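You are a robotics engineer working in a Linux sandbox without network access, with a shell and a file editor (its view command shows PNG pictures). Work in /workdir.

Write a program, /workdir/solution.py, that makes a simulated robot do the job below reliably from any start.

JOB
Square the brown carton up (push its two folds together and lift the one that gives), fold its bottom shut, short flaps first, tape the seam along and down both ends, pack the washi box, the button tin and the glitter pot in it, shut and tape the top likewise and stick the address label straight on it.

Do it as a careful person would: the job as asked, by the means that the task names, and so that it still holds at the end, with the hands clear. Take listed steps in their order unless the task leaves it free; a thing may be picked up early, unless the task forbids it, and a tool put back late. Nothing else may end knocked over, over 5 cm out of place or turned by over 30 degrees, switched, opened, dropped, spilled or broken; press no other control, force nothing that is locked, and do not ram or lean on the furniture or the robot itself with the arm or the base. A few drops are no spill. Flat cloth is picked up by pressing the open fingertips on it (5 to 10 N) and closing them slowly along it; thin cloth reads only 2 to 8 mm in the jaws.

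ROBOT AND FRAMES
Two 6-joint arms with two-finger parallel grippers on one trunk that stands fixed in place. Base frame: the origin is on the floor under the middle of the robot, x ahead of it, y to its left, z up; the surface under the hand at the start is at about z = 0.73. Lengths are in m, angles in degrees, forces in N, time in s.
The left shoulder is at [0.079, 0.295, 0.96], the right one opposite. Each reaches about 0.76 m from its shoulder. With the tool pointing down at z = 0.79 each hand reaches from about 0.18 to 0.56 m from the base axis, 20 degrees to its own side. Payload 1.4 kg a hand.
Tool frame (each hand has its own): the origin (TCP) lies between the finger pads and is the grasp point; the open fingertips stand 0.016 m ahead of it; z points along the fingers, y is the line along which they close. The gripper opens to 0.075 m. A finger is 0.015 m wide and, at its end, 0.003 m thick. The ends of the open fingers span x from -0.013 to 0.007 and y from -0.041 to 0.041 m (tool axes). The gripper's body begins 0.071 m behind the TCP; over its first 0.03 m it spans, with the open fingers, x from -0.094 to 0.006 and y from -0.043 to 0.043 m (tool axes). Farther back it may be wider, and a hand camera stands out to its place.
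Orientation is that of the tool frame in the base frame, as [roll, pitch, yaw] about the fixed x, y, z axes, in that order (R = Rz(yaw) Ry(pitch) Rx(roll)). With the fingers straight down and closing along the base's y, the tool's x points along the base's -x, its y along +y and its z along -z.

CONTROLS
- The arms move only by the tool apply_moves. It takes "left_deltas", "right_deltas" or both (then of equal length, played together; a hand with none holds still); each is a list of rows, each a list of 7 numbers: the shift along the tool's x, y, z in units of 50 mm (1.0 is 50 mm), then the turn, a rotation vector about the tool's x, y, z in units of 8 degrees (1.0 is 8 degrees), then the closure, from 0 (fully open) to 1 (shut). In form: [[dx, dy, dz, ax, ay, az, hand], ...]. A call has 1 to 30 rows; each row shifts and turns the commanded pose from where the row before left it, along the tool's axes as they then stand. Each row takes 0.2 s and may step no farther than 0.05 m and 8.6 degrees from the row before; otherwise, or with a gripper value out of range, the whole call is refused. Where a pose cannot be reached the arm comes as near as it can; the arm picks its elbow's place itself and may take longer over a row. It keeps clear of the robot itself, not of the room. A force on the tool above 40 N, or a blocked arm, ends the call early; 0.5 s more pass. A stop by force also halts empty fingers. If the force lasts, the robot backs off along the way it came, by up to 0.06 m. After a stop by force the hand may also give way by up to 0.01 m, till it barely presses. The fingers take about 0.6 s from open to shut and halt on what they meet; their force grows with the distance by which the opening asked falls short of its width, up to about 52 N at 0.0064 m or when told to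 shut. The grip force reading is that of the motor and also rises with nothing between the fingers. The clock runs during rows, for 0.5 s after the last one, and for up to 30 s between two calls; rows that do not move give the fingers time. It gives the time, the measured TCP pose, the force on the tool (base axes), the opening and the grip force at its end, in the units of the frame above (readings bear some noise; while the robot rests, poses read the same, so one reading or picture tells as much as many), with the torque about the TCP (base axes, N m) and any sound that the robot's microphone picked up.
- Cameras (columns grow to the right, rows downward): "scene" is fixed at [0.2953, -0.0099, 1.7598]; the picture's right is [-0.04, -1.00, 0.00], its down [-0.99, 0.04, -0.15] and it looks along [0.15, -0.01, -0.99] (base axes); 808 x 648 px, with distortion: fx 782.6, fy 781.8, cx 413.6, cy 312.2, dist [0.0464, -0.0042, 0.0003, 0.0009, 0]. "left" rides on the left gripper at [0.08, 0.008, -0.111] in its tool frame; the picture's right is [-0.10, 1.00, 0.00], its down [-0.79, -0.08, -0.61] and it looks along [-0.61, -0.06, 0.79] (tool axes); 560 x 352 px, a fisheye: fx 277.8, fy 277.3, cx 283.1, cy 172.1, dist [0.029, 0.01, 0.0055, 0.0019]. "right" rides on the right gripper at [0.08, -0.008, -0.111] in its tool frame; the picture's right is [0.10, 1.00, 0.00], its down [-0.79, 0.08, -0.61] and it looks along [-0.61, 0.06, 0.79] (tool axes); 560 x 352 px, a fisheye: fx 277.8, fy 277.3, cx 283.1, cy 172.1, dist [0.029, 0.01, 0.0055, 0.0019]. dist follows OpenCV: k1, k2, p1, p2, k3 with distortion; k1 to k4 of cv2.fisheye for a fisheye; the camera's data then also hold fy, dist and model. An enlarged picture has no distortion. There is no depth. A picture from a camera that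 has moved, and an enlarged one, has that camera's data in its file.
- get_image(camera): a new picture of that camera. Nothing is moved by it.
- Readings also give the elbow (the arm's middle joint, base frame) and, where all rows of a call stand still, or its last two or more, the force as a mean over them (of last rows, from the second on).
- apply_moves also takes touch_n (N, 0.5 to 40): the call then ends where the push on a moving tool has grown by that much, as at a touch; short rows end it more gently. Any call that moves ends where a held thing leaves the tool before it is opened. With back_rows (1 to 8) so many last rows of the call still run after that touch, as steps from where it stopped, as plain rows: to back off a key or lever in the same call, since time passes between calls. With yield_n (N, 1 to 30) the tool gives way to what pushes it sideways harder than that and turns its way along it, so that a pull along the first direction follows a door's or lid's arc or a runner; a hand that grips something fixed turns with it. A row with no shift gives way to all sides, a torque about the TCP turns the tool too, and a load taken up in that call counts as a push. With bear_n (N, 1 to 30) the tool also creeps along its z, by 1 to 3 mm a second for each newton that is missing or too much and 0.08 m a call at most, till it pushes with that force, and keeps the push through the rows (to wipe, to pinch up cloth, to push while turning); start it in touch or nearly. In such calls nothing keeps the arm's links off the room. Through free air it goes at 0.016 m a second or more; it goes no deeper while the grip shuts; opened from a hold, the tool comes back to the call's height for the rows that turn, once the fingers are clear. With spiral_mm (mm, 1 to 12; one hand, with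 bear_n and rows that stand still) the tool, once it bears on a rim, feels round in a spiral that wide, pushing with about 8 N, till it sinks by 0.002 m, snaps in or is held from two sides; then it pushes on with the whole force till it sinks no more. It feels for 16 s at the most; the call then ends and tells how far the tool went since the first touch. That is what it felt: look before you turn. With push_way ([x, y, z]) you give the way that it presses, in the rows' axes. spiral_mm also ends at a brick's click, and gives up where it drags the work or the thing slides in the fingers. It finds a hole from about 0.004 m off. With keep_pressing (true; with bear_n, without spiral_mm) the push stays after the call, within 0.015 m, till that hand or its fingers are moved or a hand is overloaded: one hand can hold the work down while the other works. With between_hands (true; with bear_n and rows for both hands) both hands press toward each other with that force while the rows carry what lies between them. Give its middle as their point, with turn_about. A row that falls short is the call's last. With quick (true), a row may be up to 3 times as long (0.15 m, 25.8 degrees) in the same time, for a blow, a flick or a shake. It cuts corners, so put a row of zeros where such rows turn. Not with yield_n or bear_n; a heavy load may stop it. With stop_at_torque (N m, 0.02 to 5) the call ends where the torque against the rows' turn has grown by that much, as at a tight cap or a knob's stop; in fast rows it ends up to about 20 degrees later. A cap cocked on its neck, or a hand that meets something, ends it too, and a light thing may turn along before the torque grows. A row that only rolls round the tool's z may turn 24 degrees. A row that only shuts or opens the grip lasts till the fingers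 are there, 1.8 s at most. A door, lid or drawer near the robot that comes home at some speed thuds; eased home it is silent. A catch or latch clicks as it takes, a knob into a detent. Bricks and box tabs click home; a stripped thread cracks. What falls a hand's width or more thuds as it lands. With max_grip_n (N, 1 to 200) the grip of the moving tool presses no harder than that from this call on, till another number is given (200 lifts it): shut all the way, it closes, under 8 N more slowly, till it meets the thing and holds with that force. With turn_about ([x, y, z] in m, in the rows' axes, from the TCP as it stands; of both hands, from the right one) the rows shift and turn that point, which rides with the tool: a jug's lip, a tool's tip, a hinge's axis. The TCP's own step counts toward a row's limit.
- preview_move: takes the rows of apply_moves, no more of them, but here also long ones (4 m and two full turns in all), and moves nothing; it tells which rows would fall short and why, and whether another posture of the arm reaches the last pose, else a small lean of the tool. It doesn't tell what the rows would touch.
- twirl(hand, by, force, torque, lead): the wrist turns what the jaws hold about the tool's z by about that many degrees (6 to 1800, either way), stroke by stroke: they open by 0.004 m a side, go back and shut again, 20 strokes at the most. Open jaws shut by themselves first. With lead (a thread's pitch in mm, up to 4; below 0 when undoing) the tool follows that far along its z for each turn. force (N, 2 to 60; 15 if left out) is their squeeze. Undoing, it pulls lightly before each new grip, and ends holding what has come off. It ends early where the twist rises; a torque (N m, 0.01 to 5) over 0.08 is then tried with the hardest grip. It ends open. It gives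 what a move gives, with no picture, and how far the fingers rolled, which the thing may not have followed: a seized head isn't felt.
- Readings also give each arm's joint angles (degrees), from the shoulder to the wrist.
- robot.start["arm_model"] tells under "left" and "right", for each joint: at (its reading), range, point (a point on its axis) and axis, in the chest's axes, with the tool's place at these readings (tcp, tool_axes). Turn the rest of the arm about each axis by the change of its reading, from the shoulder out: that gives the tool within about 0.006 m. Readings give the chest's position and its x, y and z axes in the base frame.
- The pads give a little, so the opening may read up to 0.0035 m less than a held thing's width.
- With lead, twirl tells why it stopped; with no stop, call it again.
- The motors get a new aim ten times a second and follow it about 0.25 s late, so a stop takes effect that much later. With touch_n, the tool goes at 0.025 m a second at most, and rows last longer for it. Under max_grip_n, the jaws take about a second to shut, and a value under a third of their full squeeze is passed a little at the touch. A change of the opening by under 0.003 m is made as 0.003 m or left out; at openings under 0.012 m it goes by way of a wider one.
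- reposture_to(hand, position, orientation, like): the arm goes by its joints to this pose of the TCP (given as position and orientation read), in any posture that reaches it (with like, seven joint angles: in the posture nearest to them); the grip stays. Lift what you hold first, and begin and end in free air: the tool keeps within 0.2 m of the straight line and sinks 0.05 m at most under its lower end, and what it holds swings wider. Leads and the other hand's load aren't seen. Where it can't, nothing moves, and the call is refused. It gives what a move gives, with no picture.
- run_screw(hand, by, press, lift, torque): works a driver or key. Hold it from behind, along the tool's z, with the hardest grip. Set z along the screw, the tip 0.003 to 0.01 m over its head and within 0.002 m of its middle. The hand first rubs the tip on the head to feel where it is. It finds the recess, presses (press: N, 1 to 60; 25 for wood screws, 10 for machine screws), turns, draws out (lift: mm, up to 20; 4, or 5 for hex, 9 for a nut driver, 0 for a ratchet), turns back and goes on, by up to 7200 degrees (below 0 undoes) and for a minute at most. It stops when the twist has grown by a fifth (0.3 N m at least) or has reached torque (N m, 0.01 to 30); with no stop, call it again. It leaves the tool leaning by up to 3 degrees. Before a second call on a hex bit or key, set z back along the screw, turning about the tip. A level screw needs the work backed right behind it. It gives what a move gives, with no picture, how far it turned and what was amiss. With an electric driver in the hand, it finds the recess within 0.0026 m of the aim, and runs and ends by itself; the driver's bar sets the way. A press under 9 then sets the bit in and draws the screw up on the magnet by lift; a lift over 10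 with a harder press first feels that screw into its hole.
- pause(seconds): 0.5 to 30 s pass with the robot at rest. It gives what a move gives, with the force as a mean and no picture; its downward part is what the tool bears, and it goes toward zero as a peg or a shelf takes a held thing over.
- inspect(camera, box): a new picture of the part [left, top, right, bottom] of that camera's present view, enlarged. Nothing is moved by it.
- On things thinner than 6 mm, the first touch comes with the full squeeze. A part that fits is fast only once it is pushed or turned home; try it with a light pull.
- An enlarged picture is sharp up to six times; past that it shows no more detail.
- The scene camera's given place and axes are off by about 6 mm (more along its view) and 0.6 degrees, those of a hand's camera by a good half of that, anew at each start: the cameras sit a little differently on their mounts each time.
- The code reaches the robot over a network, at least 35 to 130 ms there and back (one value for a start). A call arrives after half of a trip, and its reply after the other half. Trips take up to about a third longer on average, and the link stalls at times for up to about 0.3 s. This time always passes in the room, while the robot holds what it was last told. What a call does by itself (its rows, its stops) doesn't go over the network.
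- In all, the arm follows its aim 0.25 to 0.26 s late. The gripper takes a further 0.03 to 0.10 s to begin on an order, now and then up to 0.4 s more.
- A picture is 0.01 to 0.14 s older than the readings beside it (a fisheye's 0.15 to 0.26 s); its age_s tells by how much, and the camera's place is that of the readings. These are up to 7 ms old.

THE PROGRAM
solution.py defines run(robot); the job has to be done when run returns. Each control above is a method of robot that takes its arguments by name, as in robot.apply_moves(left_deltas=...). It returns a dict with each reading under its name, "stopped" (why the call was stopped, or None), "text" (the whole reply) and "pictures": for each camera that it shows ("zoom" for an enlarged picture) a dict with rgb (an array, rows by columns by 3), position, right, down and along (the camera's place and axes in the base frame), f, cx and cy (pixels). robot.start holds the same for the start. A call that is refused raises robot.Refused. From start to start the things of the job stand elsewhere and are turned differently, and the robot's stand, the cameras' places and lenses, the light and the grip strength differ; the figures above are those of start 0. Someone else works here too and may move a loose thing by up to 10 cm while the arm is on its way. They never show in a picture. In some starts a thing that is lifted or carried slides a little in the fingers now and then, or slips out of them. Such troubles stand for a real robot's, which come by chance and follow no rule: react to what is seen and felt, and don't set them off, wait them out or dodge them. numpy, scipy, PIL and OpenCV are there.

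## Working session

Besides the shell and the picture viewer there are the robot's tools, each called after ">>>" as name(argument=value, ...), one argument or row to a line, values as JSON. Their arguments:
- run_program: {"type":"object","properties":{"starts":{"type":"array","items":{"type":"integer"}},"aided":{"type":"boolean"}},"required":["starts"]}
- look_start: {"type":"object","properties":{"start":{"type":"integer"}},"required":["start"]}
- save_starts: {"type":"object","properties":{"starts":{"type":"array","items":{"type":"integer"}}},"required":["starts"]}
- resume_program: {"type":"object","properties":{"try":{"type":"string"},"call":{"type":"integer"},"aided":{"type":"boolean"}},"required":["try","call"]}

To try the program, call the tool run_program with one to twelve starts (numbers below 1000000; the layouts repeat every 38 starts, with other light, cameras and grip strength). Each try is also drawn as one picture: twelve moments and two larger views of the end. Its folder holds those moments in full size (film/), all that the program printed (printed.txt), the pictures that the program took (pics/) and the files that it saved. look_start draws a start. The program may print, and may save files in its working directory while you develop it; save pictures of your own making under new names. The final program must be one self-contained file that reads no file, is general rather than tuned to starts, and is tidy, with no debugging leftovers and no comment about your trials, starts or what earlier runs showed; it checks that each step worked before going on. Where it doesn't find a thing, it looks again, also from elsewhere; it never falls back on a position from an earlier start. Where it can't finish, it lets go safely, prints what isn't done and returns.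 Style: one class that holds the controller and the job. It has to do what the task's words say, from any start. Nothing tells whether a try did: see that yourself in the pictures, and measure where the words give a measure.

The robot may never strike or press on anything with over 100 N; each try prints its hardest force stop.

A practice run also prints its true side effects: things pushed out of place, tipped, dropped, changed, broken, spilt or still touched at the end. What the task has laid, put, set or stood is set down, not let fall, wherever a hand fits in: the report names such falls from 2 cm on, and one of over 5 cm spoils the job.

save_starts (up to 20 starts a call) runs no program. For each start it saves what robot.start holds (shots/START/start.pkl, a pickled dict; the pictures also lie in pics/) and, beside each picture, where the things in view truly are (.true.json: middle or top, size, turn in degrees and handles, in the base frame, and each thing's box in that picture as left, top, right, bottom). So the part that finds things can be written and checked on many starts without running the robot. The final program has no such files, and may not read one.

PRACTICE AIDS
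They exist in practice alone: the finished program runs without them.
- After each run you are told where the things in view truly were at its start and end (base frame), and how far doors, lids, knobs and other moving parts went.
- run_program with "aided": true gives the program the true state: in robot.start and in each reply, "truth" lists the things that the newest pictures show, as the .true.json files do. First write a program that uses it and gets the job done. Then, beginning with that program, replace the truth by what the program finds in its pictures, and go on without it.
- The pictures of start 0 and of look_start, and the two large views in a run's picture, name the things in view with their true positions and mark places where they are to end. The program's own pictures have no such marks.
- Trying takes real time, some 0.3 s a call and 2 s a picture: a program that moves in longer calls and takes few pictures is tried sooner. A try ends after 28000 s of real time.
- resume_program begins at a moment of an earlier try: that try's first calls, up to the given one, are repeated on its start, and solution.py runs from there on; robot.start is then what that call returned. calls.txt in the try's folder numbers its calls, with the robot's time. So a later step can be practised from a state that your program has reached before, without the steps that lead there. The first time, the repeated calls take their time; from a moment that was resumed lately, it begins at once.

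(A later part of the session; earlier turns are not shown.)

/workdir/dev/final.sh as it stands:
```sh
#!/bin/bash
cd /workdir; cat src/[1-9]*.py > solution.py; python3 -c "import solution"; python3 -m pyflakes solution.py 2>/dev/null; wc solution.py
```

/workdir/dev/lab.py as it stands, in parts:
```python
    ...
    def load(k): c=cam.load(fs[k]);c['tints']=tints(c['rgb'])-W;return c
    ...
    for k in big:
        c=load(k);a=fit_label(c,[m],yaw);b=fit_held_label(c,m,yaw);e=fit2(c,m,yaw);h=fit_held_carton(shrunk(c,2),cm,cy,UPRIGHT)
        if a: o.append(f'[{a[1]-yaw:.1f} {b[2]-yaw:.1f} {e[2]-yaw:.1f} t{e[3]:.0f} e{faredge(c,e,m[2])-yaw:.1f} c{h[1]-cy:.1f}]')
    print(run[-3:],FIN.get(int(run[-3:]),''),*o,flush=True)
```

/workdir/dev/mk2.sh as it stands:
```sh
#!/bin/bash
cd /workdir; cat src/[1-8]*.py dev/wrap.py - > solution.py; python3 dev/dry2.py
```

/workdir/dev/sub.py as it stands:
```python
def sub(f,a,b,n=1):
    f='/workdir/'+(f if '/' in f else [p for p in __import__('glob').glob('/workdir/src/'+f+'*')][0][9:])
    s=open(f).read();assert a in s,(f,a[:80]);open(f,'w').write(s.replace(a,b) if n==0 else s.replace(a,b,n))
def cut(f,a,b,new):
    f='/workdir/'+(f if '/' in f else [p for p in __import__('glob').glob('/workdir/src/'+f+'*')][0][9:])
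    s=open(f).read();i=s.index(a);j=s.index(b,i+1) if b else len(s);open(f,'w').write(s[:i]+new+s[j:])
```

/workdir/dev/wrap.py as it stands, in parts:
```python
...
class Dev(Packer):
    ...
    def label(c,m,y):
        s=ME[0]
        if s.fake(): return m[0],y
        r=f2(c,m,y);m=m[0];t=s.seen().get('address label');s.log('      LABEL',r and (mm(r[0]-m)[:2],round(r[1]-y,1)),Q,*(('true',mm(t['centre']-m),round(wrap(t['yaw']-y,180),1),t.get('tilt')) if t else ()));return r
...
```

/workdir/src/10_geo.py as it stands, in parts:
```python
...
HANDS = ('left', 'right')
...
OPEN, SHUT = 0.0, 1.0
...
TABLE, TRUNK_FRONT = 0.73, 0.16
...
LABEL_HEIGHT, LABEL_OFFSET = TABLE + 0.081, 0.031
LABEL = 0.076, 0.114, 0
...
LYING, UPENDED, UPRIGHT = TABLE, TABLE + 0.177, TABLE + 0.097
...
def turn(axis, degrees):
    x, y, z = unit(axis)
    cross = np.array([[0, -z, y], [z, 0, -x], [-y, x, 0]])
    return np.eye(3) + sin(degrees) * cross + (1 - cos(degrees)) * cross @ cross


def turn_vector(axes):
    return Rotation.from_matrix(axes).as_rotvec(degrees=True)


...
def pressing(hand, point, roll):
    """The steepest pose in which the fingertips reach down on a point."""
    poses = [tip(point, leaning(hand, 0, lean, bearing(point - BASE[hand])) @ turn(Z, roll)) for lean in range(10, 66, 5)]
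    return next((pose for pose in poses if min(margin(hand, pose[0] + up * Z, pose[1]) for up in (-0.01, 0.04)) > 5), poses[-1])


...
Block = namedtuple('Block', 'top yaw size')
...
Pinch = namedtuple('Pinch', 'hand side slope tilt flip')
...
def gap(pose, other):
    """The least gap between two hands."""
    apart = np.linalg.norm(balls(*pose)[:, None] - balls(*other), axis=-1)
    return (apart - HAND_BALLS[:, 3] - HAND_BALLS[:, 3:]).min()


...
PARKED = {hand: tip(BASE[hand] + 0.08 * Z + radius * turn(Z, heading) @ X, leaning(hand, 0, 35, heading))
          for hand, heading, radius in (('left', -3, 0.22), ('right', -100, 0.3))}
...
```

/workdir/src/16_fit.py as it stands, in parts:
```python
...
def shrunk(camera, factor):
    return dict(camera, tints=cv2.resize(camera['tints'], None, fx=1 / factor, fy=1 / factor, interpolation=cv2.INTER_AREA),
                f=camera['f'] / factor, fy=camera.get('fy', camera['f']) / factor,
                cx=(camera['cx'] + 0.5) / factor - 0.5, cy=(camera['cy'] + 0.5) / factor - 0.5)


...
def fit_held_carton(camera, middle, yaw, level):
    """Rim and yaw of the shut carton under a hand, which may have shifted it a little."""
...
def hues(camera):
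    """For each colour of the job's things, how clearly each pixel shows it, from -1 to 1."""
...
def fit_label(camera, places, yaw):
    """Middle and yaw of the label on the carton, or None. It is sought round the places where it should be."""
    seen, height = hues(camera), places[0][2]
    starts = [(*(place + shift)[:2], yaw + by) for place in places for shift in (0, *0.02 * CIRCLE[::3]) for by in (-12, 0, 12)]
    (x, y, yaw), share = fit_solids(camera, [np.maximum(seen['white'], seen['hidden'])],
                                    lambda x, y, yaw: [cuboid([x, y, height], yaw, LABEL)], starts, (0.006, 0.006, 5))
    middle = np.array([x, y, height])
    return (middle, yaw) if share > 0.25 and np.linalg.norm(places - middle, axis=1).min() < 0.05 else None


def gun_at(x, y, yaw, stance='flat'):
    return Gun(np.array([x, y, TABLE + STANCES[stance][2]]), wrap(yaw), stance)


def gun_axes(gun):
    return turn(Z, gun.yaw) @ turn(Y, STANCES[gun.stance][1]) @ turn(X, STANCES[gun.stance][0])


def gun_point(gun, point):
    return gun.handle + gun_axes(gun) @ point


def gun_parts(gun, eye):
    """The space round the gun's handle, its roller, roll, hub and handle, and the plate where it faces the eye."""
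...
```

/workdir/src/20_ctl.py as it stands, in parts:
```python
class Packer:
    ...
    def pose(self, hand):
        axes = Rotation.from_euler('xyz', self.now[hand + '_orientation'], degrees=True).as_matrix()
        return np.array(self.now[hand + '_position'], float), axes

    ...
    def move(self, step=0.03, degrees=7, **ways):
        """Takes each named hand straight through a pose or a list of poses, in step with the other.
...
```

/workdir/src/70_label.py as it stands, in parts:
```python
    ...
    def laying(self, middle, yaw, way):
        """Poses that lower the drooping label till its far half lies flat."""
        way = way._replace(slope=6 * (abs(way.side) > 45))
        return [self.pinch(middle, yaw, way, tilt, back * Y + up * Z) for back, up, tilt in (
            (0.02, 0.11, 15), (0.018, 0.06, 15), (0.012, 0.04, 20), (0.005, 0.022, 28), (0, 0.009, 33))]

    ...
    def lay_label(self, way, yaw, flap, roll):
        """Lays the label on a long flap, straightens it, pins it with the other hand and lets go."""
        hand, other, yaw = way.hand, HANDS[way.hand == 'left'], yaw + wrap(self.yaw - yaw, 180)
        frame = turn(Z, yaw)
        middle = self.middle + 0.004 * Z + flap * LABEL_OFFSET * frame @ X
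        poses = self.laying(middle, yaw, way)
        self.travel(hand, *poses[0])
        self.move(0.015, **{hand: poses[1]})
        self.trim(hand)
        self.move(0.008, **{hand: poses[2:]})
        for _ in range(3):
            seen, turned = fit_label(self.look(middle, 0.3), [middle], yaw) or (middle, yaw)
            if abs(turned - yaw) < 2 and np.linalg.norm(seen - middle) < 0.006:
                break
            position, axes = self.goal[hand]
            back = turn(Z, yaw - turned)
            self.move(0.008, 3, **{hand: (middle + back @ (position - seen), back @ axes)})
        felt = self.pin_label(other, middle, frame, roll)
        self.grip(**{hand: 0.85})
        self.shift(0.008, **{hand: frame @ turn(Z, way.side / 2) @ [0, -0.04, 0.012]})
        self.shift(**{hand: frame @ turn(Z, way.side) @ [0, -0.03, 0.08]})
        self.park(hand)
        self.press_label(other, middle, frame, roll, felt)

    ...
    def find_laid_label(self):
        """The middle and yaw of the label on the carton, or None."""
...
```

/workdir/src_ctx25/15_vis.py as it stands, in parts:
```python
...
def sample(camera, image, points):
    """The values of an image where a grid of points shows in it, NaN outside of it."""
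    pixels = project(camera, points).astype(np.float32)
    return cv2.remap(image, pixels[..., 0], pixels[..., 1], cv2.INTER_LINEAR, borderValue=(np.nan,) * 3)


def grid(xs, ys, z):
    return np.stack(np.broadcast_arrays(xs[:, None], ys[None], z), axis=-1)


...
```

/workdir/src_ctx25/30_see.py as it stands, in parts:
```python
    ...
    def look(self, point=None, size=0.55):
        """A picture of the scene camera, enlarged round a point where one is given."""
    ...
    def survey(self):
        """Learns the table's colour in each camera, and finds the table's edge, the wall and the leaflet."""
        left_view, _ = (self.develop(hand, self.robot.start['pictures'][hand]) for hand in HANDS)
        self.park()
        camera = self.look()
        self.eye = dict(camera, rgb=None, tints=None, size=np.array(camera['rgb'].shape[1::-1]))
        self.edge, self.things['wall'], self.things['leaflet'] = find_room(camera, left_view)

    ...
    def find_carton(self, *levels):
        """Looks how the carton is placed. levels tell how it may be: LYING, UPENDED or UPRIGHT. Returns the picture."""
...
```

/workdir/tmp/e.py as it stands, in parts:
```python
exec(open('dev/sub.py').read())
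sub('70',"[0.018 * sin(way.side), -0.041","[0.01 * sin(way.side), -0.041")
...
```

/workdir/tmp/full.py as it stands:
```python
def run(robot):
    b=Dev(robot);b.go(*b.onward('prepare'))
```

```bash
cd /workdir; export OMP_NUM_THREADS=1; cp -r src src_167; grep -n "^def grid" -A4 src/1*.py | cut -d- -f3-; grep -n "^def sample" -A10 src/1*.py | cut -d- -f3-; python3 - <<'E'
exec(open('dev/sub.py').read())
sub('16','''    return (middle, yaw) if share > 0.25 and np.linalg.norm(places - middle, axis=1).min() < 0.05 else None
''','''    return (middle, yaw) if share > 0.25 and np.linalg.norm(places - middle, axis=1).min() < 0.05 else None


def fit_held_label(camera, middle, yaw, raised):
    """Middle and yaw with which a label that is held up by one end will lie. Its far edge, which stays level, tells the yaw."""
    def sharpness(angle):
        strip = end + grid(np.linspace(-0.03, 0.03, 31), np.arange(-0.018, 0.018, 0.0003), 0) @ turn(Z, angle).T
        profile = np.nansum(sample(camera, white, strip), axis=0)
        return np.max(profile[:-4] - profile[4:])

    seen = fit_label(camera, [middle + raised * Z], yaw)
    if not seen:
        return middle, yaw
    white, end = hues(camera)['white'], seen[0] + LABEL[1] / 2 * turn(Z, seen[1]) @ Y
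    return seen[0] - raised * Z, max(seen[1] + np.arange(-15, 15, 0.25), key=sharpness)
''')
sub('70','''        self.move(0.008, **{hand: poses[2:]})
        for _ in range(3):
            seen, turned = fit_label(self.look(middle, 0.3), [middle], yaw) or (middle, yaw)
            if abs(turned - yaw) < 2 and np.linalg.norm(seen - middle) < 0.006:
                break
            position, axes = self.goal[hand]
            back = turn(Z, yaw - turned)
            self.move(0.008, 3, **{hand: (middle + back @ (position - seen), back @ axes)})
''','''        for stage, raised in ((2, 0.016), (2, 0.016), (3, 0.008)):
            self.move(0.008, 3, **{hand: poses[2:stage + 1]})
            seen, turned = fit_held_label(self.look(middle, 0.3), middle, yaw, raised)
            back = turn(Z, yaw - turned)
            poses = [(middle + back @ (position - seen), back @ axes) for position, axes in poses]
        self.move(0.008, 3, **{hand: poses[3]})
        self.move(0.008, **{hand: poses[4]})
        middle, _ = fit_held_label(self.look(middle, 0.3), middle, yaw, 0)
''')
sub('70','"""Lays the label on a long flap, straightens it, pins it with the other hand and lets go."""','"""Straightens the label over a long flap before its glue takes, lays it down, pins it with the other hand and lets go."""')
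E
cat > tmp/lay.py <<'E'
def run(robot):
    from PIL import Image
    import json
    def clock(s,c): return float([l for l in open(f'/workdir/runs/167_start{s}/calls.txt') if l.split()[0]==str(c)][0].split()[1])
    s,_=min(((294,815),(296,775),(298,906),(289,CALL289)),key=lambda k:abs(clock(*k)-robot.start['clock']))
    b=Dev(robot);hand=min(HANDS,key=lambda h:b.pose(h)[0][2]);P,R=b.pose(hand);other=HANDS[hand=='left']
    b.closure[hand]=SHUT;b.aim[other]=b.goal[other]=PARKED[other]
    b.things['carton']=Block(np.r_[P[:2],UPRIGHT],0,(.3,.3,.1))
    b.robot.start['pictures']={h:dict(json.load(open(f'/workdir/runs/167_start{s}/pics/000_{h}.json')),rgb=np.array(Image.open(f'/workdir/runs/167_start{s}/pics/000_{h}.png').convert('RGB'))) for h in HANDS}
    b.survey()
    b.gun=b.gun_rest=b.gun_home=gun_at(0.36,-0.63,21)
    x,y,a={294:(.464,.155,74),296:(.436,.217,111),298:(.577,.124,-165),289:(.57,.07,120)}[s]
    b.label=np.array([x,y,LABEL_HEIGHT]),a
    b.things['feeder']=Block(b.label[0]+0.014*turn(Z,a)@Y,a,(0.12,0.142,0.075))
    b.find_carton(UPRIGHT);b.place=np.r_[b.middle[:2],TABLE]
    def off(k):
        p,r=b.laying(b.middle+k[2]*LABEL_OFFSET*turn(Z,k[1])@X,k[1],k[0])[0];return np.linalg.norm(p-P)*300+np.linalg.norm(turn_vector(r@R.T))
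    k=way,yaw,flap=min(((Pinch(hand,sd,0,20,f),y,fl) for sd in range(-100,101,10) for f in(1,-1) for y in(b.yaw,b.yaw+180) for fl in(1,-1)),key=off)
    m=b.middle+flap*LABEL_OFFSET*turn(Z,yaw)@X
    _,roll=max((gap(b.laying(m,yaw,way)[-1],pressing(other,m+0.035*turn(Z,yaw)@Y,roll)),roll) for roll in(-70,0,70))
    print(way,round(yaw),flap,roll,round(off(k),1))
    f=fit_held_label
    def held(c,m,y,r):
        q=f(c,m,y,r);h=fit_held_carton(shrunk(c,2),b.middle,b.yaw,UPRIGHT);print('held',mm(q[0]-m),round(q[1]-y,1),'carton',mm(h[0]-b.middle),round(h[1]-b.yaw,1));return q
    fit_label.__globals__['fit_held_label']=held
    b.lay_label(way,yaw,flap,roll);q=b.find_laid_label();print(mm(turn(Z,-b.yaw)@(q[0]-b.middle)),round(q[1]-b.yaw,1))
E
grep inspect runs/167_start289/calls.txt | tail -8 | tr '\n' ';'; for k in "294 811" "296 771" "298 902"; do set -- $k; echo; awk -v a=$2 '$1>=a && $1<=a+8' runs/167_start$1/calls.txt | tr '\n' ';'; done
```

```text
src/15_vis.py:23:def grid(xs, ys, z):
    return np.stack(np.broadcast_arrays(xs[:, None], ys[None], z), axis=-1)


def tints(rgb):
src/15_vis.py:17:def sample(camera, image, points):
    """The values of an image where a grid of points shows in it, NaN outside of it."""
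    pixels = project(camera, points).astype(np.float32)
    return cv2.remap(image, pixels[..., 0], pixels[..., 1], cv2.INTER_LINEAR, borderValue=(np.nan,) * 3)


def grid(xs, ys, z):
    return np.stack(np.broadcast_arrays(xs[:, None], ys[None], z), axis=-1)


def tints(rgb):
847 1487.5 s inspect;848 1488.1 s inspect;860 1508.0 s inspect;862 1508.8 s inspect;864 1509.7 s inspect;887 1570.1 s inspect;888 1570.8 s inspect;889 1570.9 s inspect;
811 1487.3 s apply_moves;812 1488.9 s apply_moves;813 1490.0 s apply_moves;814 1493.4 s apply_moves;815 1497.0 s apply_moves;816 1498.4 s apply_moves;817 1499.2 s apply_moves;818 1501.4 s apply_moves;819 1501.4 s inspect;
771 1413.5 s apply_moves;772 1415.1 s apply_moves;773 1416.3 s apply_moves;774 1419.7 s apply_moves;775 1424.4 s apply_moves;776 1425.8 s apply_moves;777 1426.6 s apply_moves;778 1428.8 s apply_moves;779 1428.9 s inspect;
902 1621.8 s apply_moves;903 1623.4 s apply_moves;904 1624.4 s apply_moves;905 1627.8 s apply_moves;906 1630.1 s apply_moves;907 1631.5 s apply_moves;908 1632.3 s apply_moves;909 1634.6 s apply_moves;910 1634.7 s inspect;
```

```bash
cd /workdir; export OMP_NUM_THREADS=1; sed -i 's/CALL289/856/' tmp/lay.py; sed -e 's/^def fit_held_label/def old_fit/' -e 's/b=fit_held_label(c,m,yaw);e=fit2(c,m,yaw);/b=fit_held_label(c,m,yaw,0.008);/' -e "s/{b\[2\]-yaw:.1f} {e\[2\]-yaw:.1f} t{e\[3\]:.0f} e{faredge(c,e,m\[2\])-yaw:.1f}/e{b[1]-yaw:.1f}/" dev/lab.py > tmp/lab2.py; time python3 tmp/lab2.py '167*29*'; cat src/[1-8]*.py dev/wrap.py tmp/lay.py > solution.py; python3 -c "import solution"
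```

```text
290 -2 [0.1 e-2.0 c1.1] [2.3 e1.6 c3.8]
291 3 [1.3 e2.0 c-0.8] [1.1 e2.0 c-0.6] [1.2 e2.0 c-0.8]
292 1 [-1.7 e-1.3 c-1.3] [-1.4 e-1.1 c-1.1]
293 2 [0.8 e2.6 c0.5] [1.8 e3.9 c1.7] [2.1 e3.8 c2.2]
294 -6 [-3.2 e-4.1 c1.4] [-0.4 e-1.0 c4.1]
295 0 [-0.5 e-0.2 c-0.0] [0.0 e0.7 c0.1] [0.5 e1.2 c1.3]
296 -8 [-9.1 e-8.6 c-1.3] [-0.6 e-0.3 c6.8]
297 1 [-0.1 e0.3 c0.8] [0.1 e0.7 c1.0]
298 6 [-6.3 e0.5 c-0.1] [0.5 e5.9 c-0.2] [-0.0 e6.8 c-0.2]
real	0m9.884s
user	0m9.699s
sys	0m0.191s
```

>>> resume_program(
  try="167_start296",
  call=775,
  aided=true,
)

```text
start 296: the program ran to its end; ended at 1502 s after 37 calls; force stops 0; side effects: none; picture: runs/168_start296/film.png
truly, at the start (base frame, m): brown carton middle [0.487, -0.065, 0.732], turned -109.0 degrees; washi box middle [0.624, 0.291, 0.75], turned 108.0 degrees; brown carton inside top [0.447, -0.052, 0.813], turned -109.0 degrees; button tin middle [0.561, 0.218, 0.752], turned 121.0 degrees; glitter pot middle [0.528, 0.302, 0.761], turned 111.0 degrees; address label middle [0.436, 0.217, 0.811], turned 111.0 degrees; label feeder middle [0.411, 0.208, 0.773], turned 111.0 degrees; brown carton front bottom flap middle [0.403, -0.037, 0.732], turned to 0.0 degrees (shut 90.0, open 0.0); brown carton back bottom flap middle [0.351, -0.189, 0.741], turned to 0.0 degrees (shut 90.0, open 0.0); brown carton left bottom flap middle [0.416, -0.01, 0.738], turned to 0.0 degrees (shut 90.0, open 0.0); card mat middle [0.503, 0.244, 0.733], turned 111.0 degrees; brown carton left wall middle [0.496, -0.037, 0.738], turned to 2.0 degrees (shut 90.0, open 0.0); brown carton back wall middle [0.436, -0.217, 0.741], turned to 178.0 degrees (shut 90.0, open 0.0); brown carton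 left top flap middle [0.577, -0.064, 0.738], turned to 0.0 degrees (shut 90.0, open 0.0); brown carton front top flap middle [0.571, -0.094, 0.732], turned to 0.0 degrees (shut 90.0, open 0.0); brown carton back top flap middle [0.52, -0.245, 0.741], turned to 0.0 degrees (shut 90.0, open 0.0)
truly, at the end (base frame, m): brown carton middle [0.542, -0.137, 0.78], turned -84.0 degrees; washi box middle [0.46, -0.126, 0.75], turned -84.0 degrees; brown carton inside top [0.46, -0.146, 0.738], turned -84.0 degrees; button tin middle [0.491, -0.215, 0.753], turned -17.0 degrees; glitter pot middle [0.414, -0.147, 0.758], turned -84.0 degrees; address label middle [0.43, -0.15, 0.83], turned -176.0 degrees; label feeder middle [0.412, 0.207, 0.773], turned 111.0 degrees; card mat middle [0.503, 0.243, 0.733], turned 111.0 degrees
truly, parts that move: brown carton front bottom flap turns from 90 (shut) to 0 (open) degrees: 0 at the start, -1.9 to 91 on the way, 90 at the end; brown carton back bottom flap turns from 90 (shut) to 0 (open) degrees: 0 at the start, -19.6 to 90.8 on the way, 90 at the end; brown carton left bottom flap turns from 90 (shut) to 0 (open) degrees: 0 at the start, 0 to 162.1 on the way, 89.7 at the end; brown carton left wall turns from 90 (shut) to 0 (open) degrees: 2 at the start, 2 to 135 on the way, 89.8 at the end; brown carton back wall turns from 90 (shut) to 0 (open) degrees: 178 at the start, 45 to 178 on the way, 90.2 at the end; brown carton left top flap turns from 90 (shut) to 0 (open) degrees: 0 at the start, 0 to 114.8 on the way, 90 at the end; brown carton front top flap turns from 90 (shut) to 0 (open) degrees: 0 at the start, -2.4 to 90.3 on the way, 90.2 at the end; brown carton back top flap turns from 90 (shut) to 0 (open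) degrees: 0 at the start, -2.3 to 90.3 on the way, 90.3 at the end
Pinch(hand='left', side=60, slope=0, tilt=20, flip=1) 186 1 70 7.7
held [  6 -11   0] -1.9 carton [0 0 0] 0.1
held [1 2 0] -2.8 carton [0 0 0] 0.0
held [0 4 0] -1.4 carton [0 0 0] -0.0
held [0 0 0] -1.1 carton [0 0 0] 0.2
[-31   1   4] -1.8
```

```bash
cd /workdir; d=$(ls -d runs/1*_start296 | tail -1); grep -E "LABEL|lay_label" $d/log.txt | cut -c1-120
```

```text
  6 1434 lay_label:mo l [ 424 -119  898] e [3 0 3] [-2  0  1] F [0 0 3] o 0 m 30 
  7 1435 lay_label:tr l [ 424 -119  900] e [3 0 5] [-2 -1  1] F [0 0 1] o 0 m 31 
  8 1436 lay_label:mo l [ 424 -116  884] e [ 3 -3  9] [-3 -1  1] F [-2  2  1] o 0 m 34 
      LABEL (array([  6, -11]), np.float64(-9.9)) 0.46 true [  2 -17   5] -4.3 27
 10 1438 lay_label:mo l [ 416 -106  876] e [ 2 -3  1] [-1  0  0] F [ 2 -2 -2] o 0 m 33 
      LABEL (array([1, 2]), np.float64(-7.8)) 0.52 true [-2 -6  2] -3.3 23
 12 1439 lay_label:mo l [ 412 -103  862] e [ 2 -4  5] [-3  0  0] F [ 0  2 -2] o 0 m 34 
      LABEL (array([0, 4]), np.float64(-3.4)) 0.62 true [-2 -4  2] -2.3 13
 14 1440 lay_label:mo l [ 412 -108  864] e [ 3 -4  7] [-2 -1  0] F [-2  4  2] o 0 m 33 
 15 1441 lay_label:mo l [ 411 -105  854] e [ 3 -7 10] [-4 -1  0] F [0 3 1] o 0 m 35 
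      LABEL (array([0, 0]), np.float64(-2.1)) 0.64 true [-3 -6  7] -1.3 2
 23 1452 lay_label:gr l [ 411 -103  852] e [ 3 -5  8] [-3 -1  1] F [1 0 1] o 11 m 35 
 24 1454 lay_label:sh l [385 -70 852] e [ 1 -4 -4] [-1  0  0] F [ 2 -2 -3] o 11 m 34 
 25 1455 lay_label:sh l [359 -60 941] e [ 2 -5  5] [-3 -1  0] F [ 2 -2 -2] o 11 m 32 
      LABEL (array([-61,  -5]), np.float64(-1.8)) 0.92 true [-64 -11  -5] -2.2 0
```

```bash
cd /workdir; export OMP_NUM_THREADS=1; dev/mk2.sh < tmp/full.py 2>&1 | tail -2; dev/final.sh; cp solution.py tmp/final_169.py
```

```text
label left 0 0 20 -1 [ 470 -150] [215.   1.  70.]
dry ok 472 calls 895 s
  2003  13252 108748 solution.py
```

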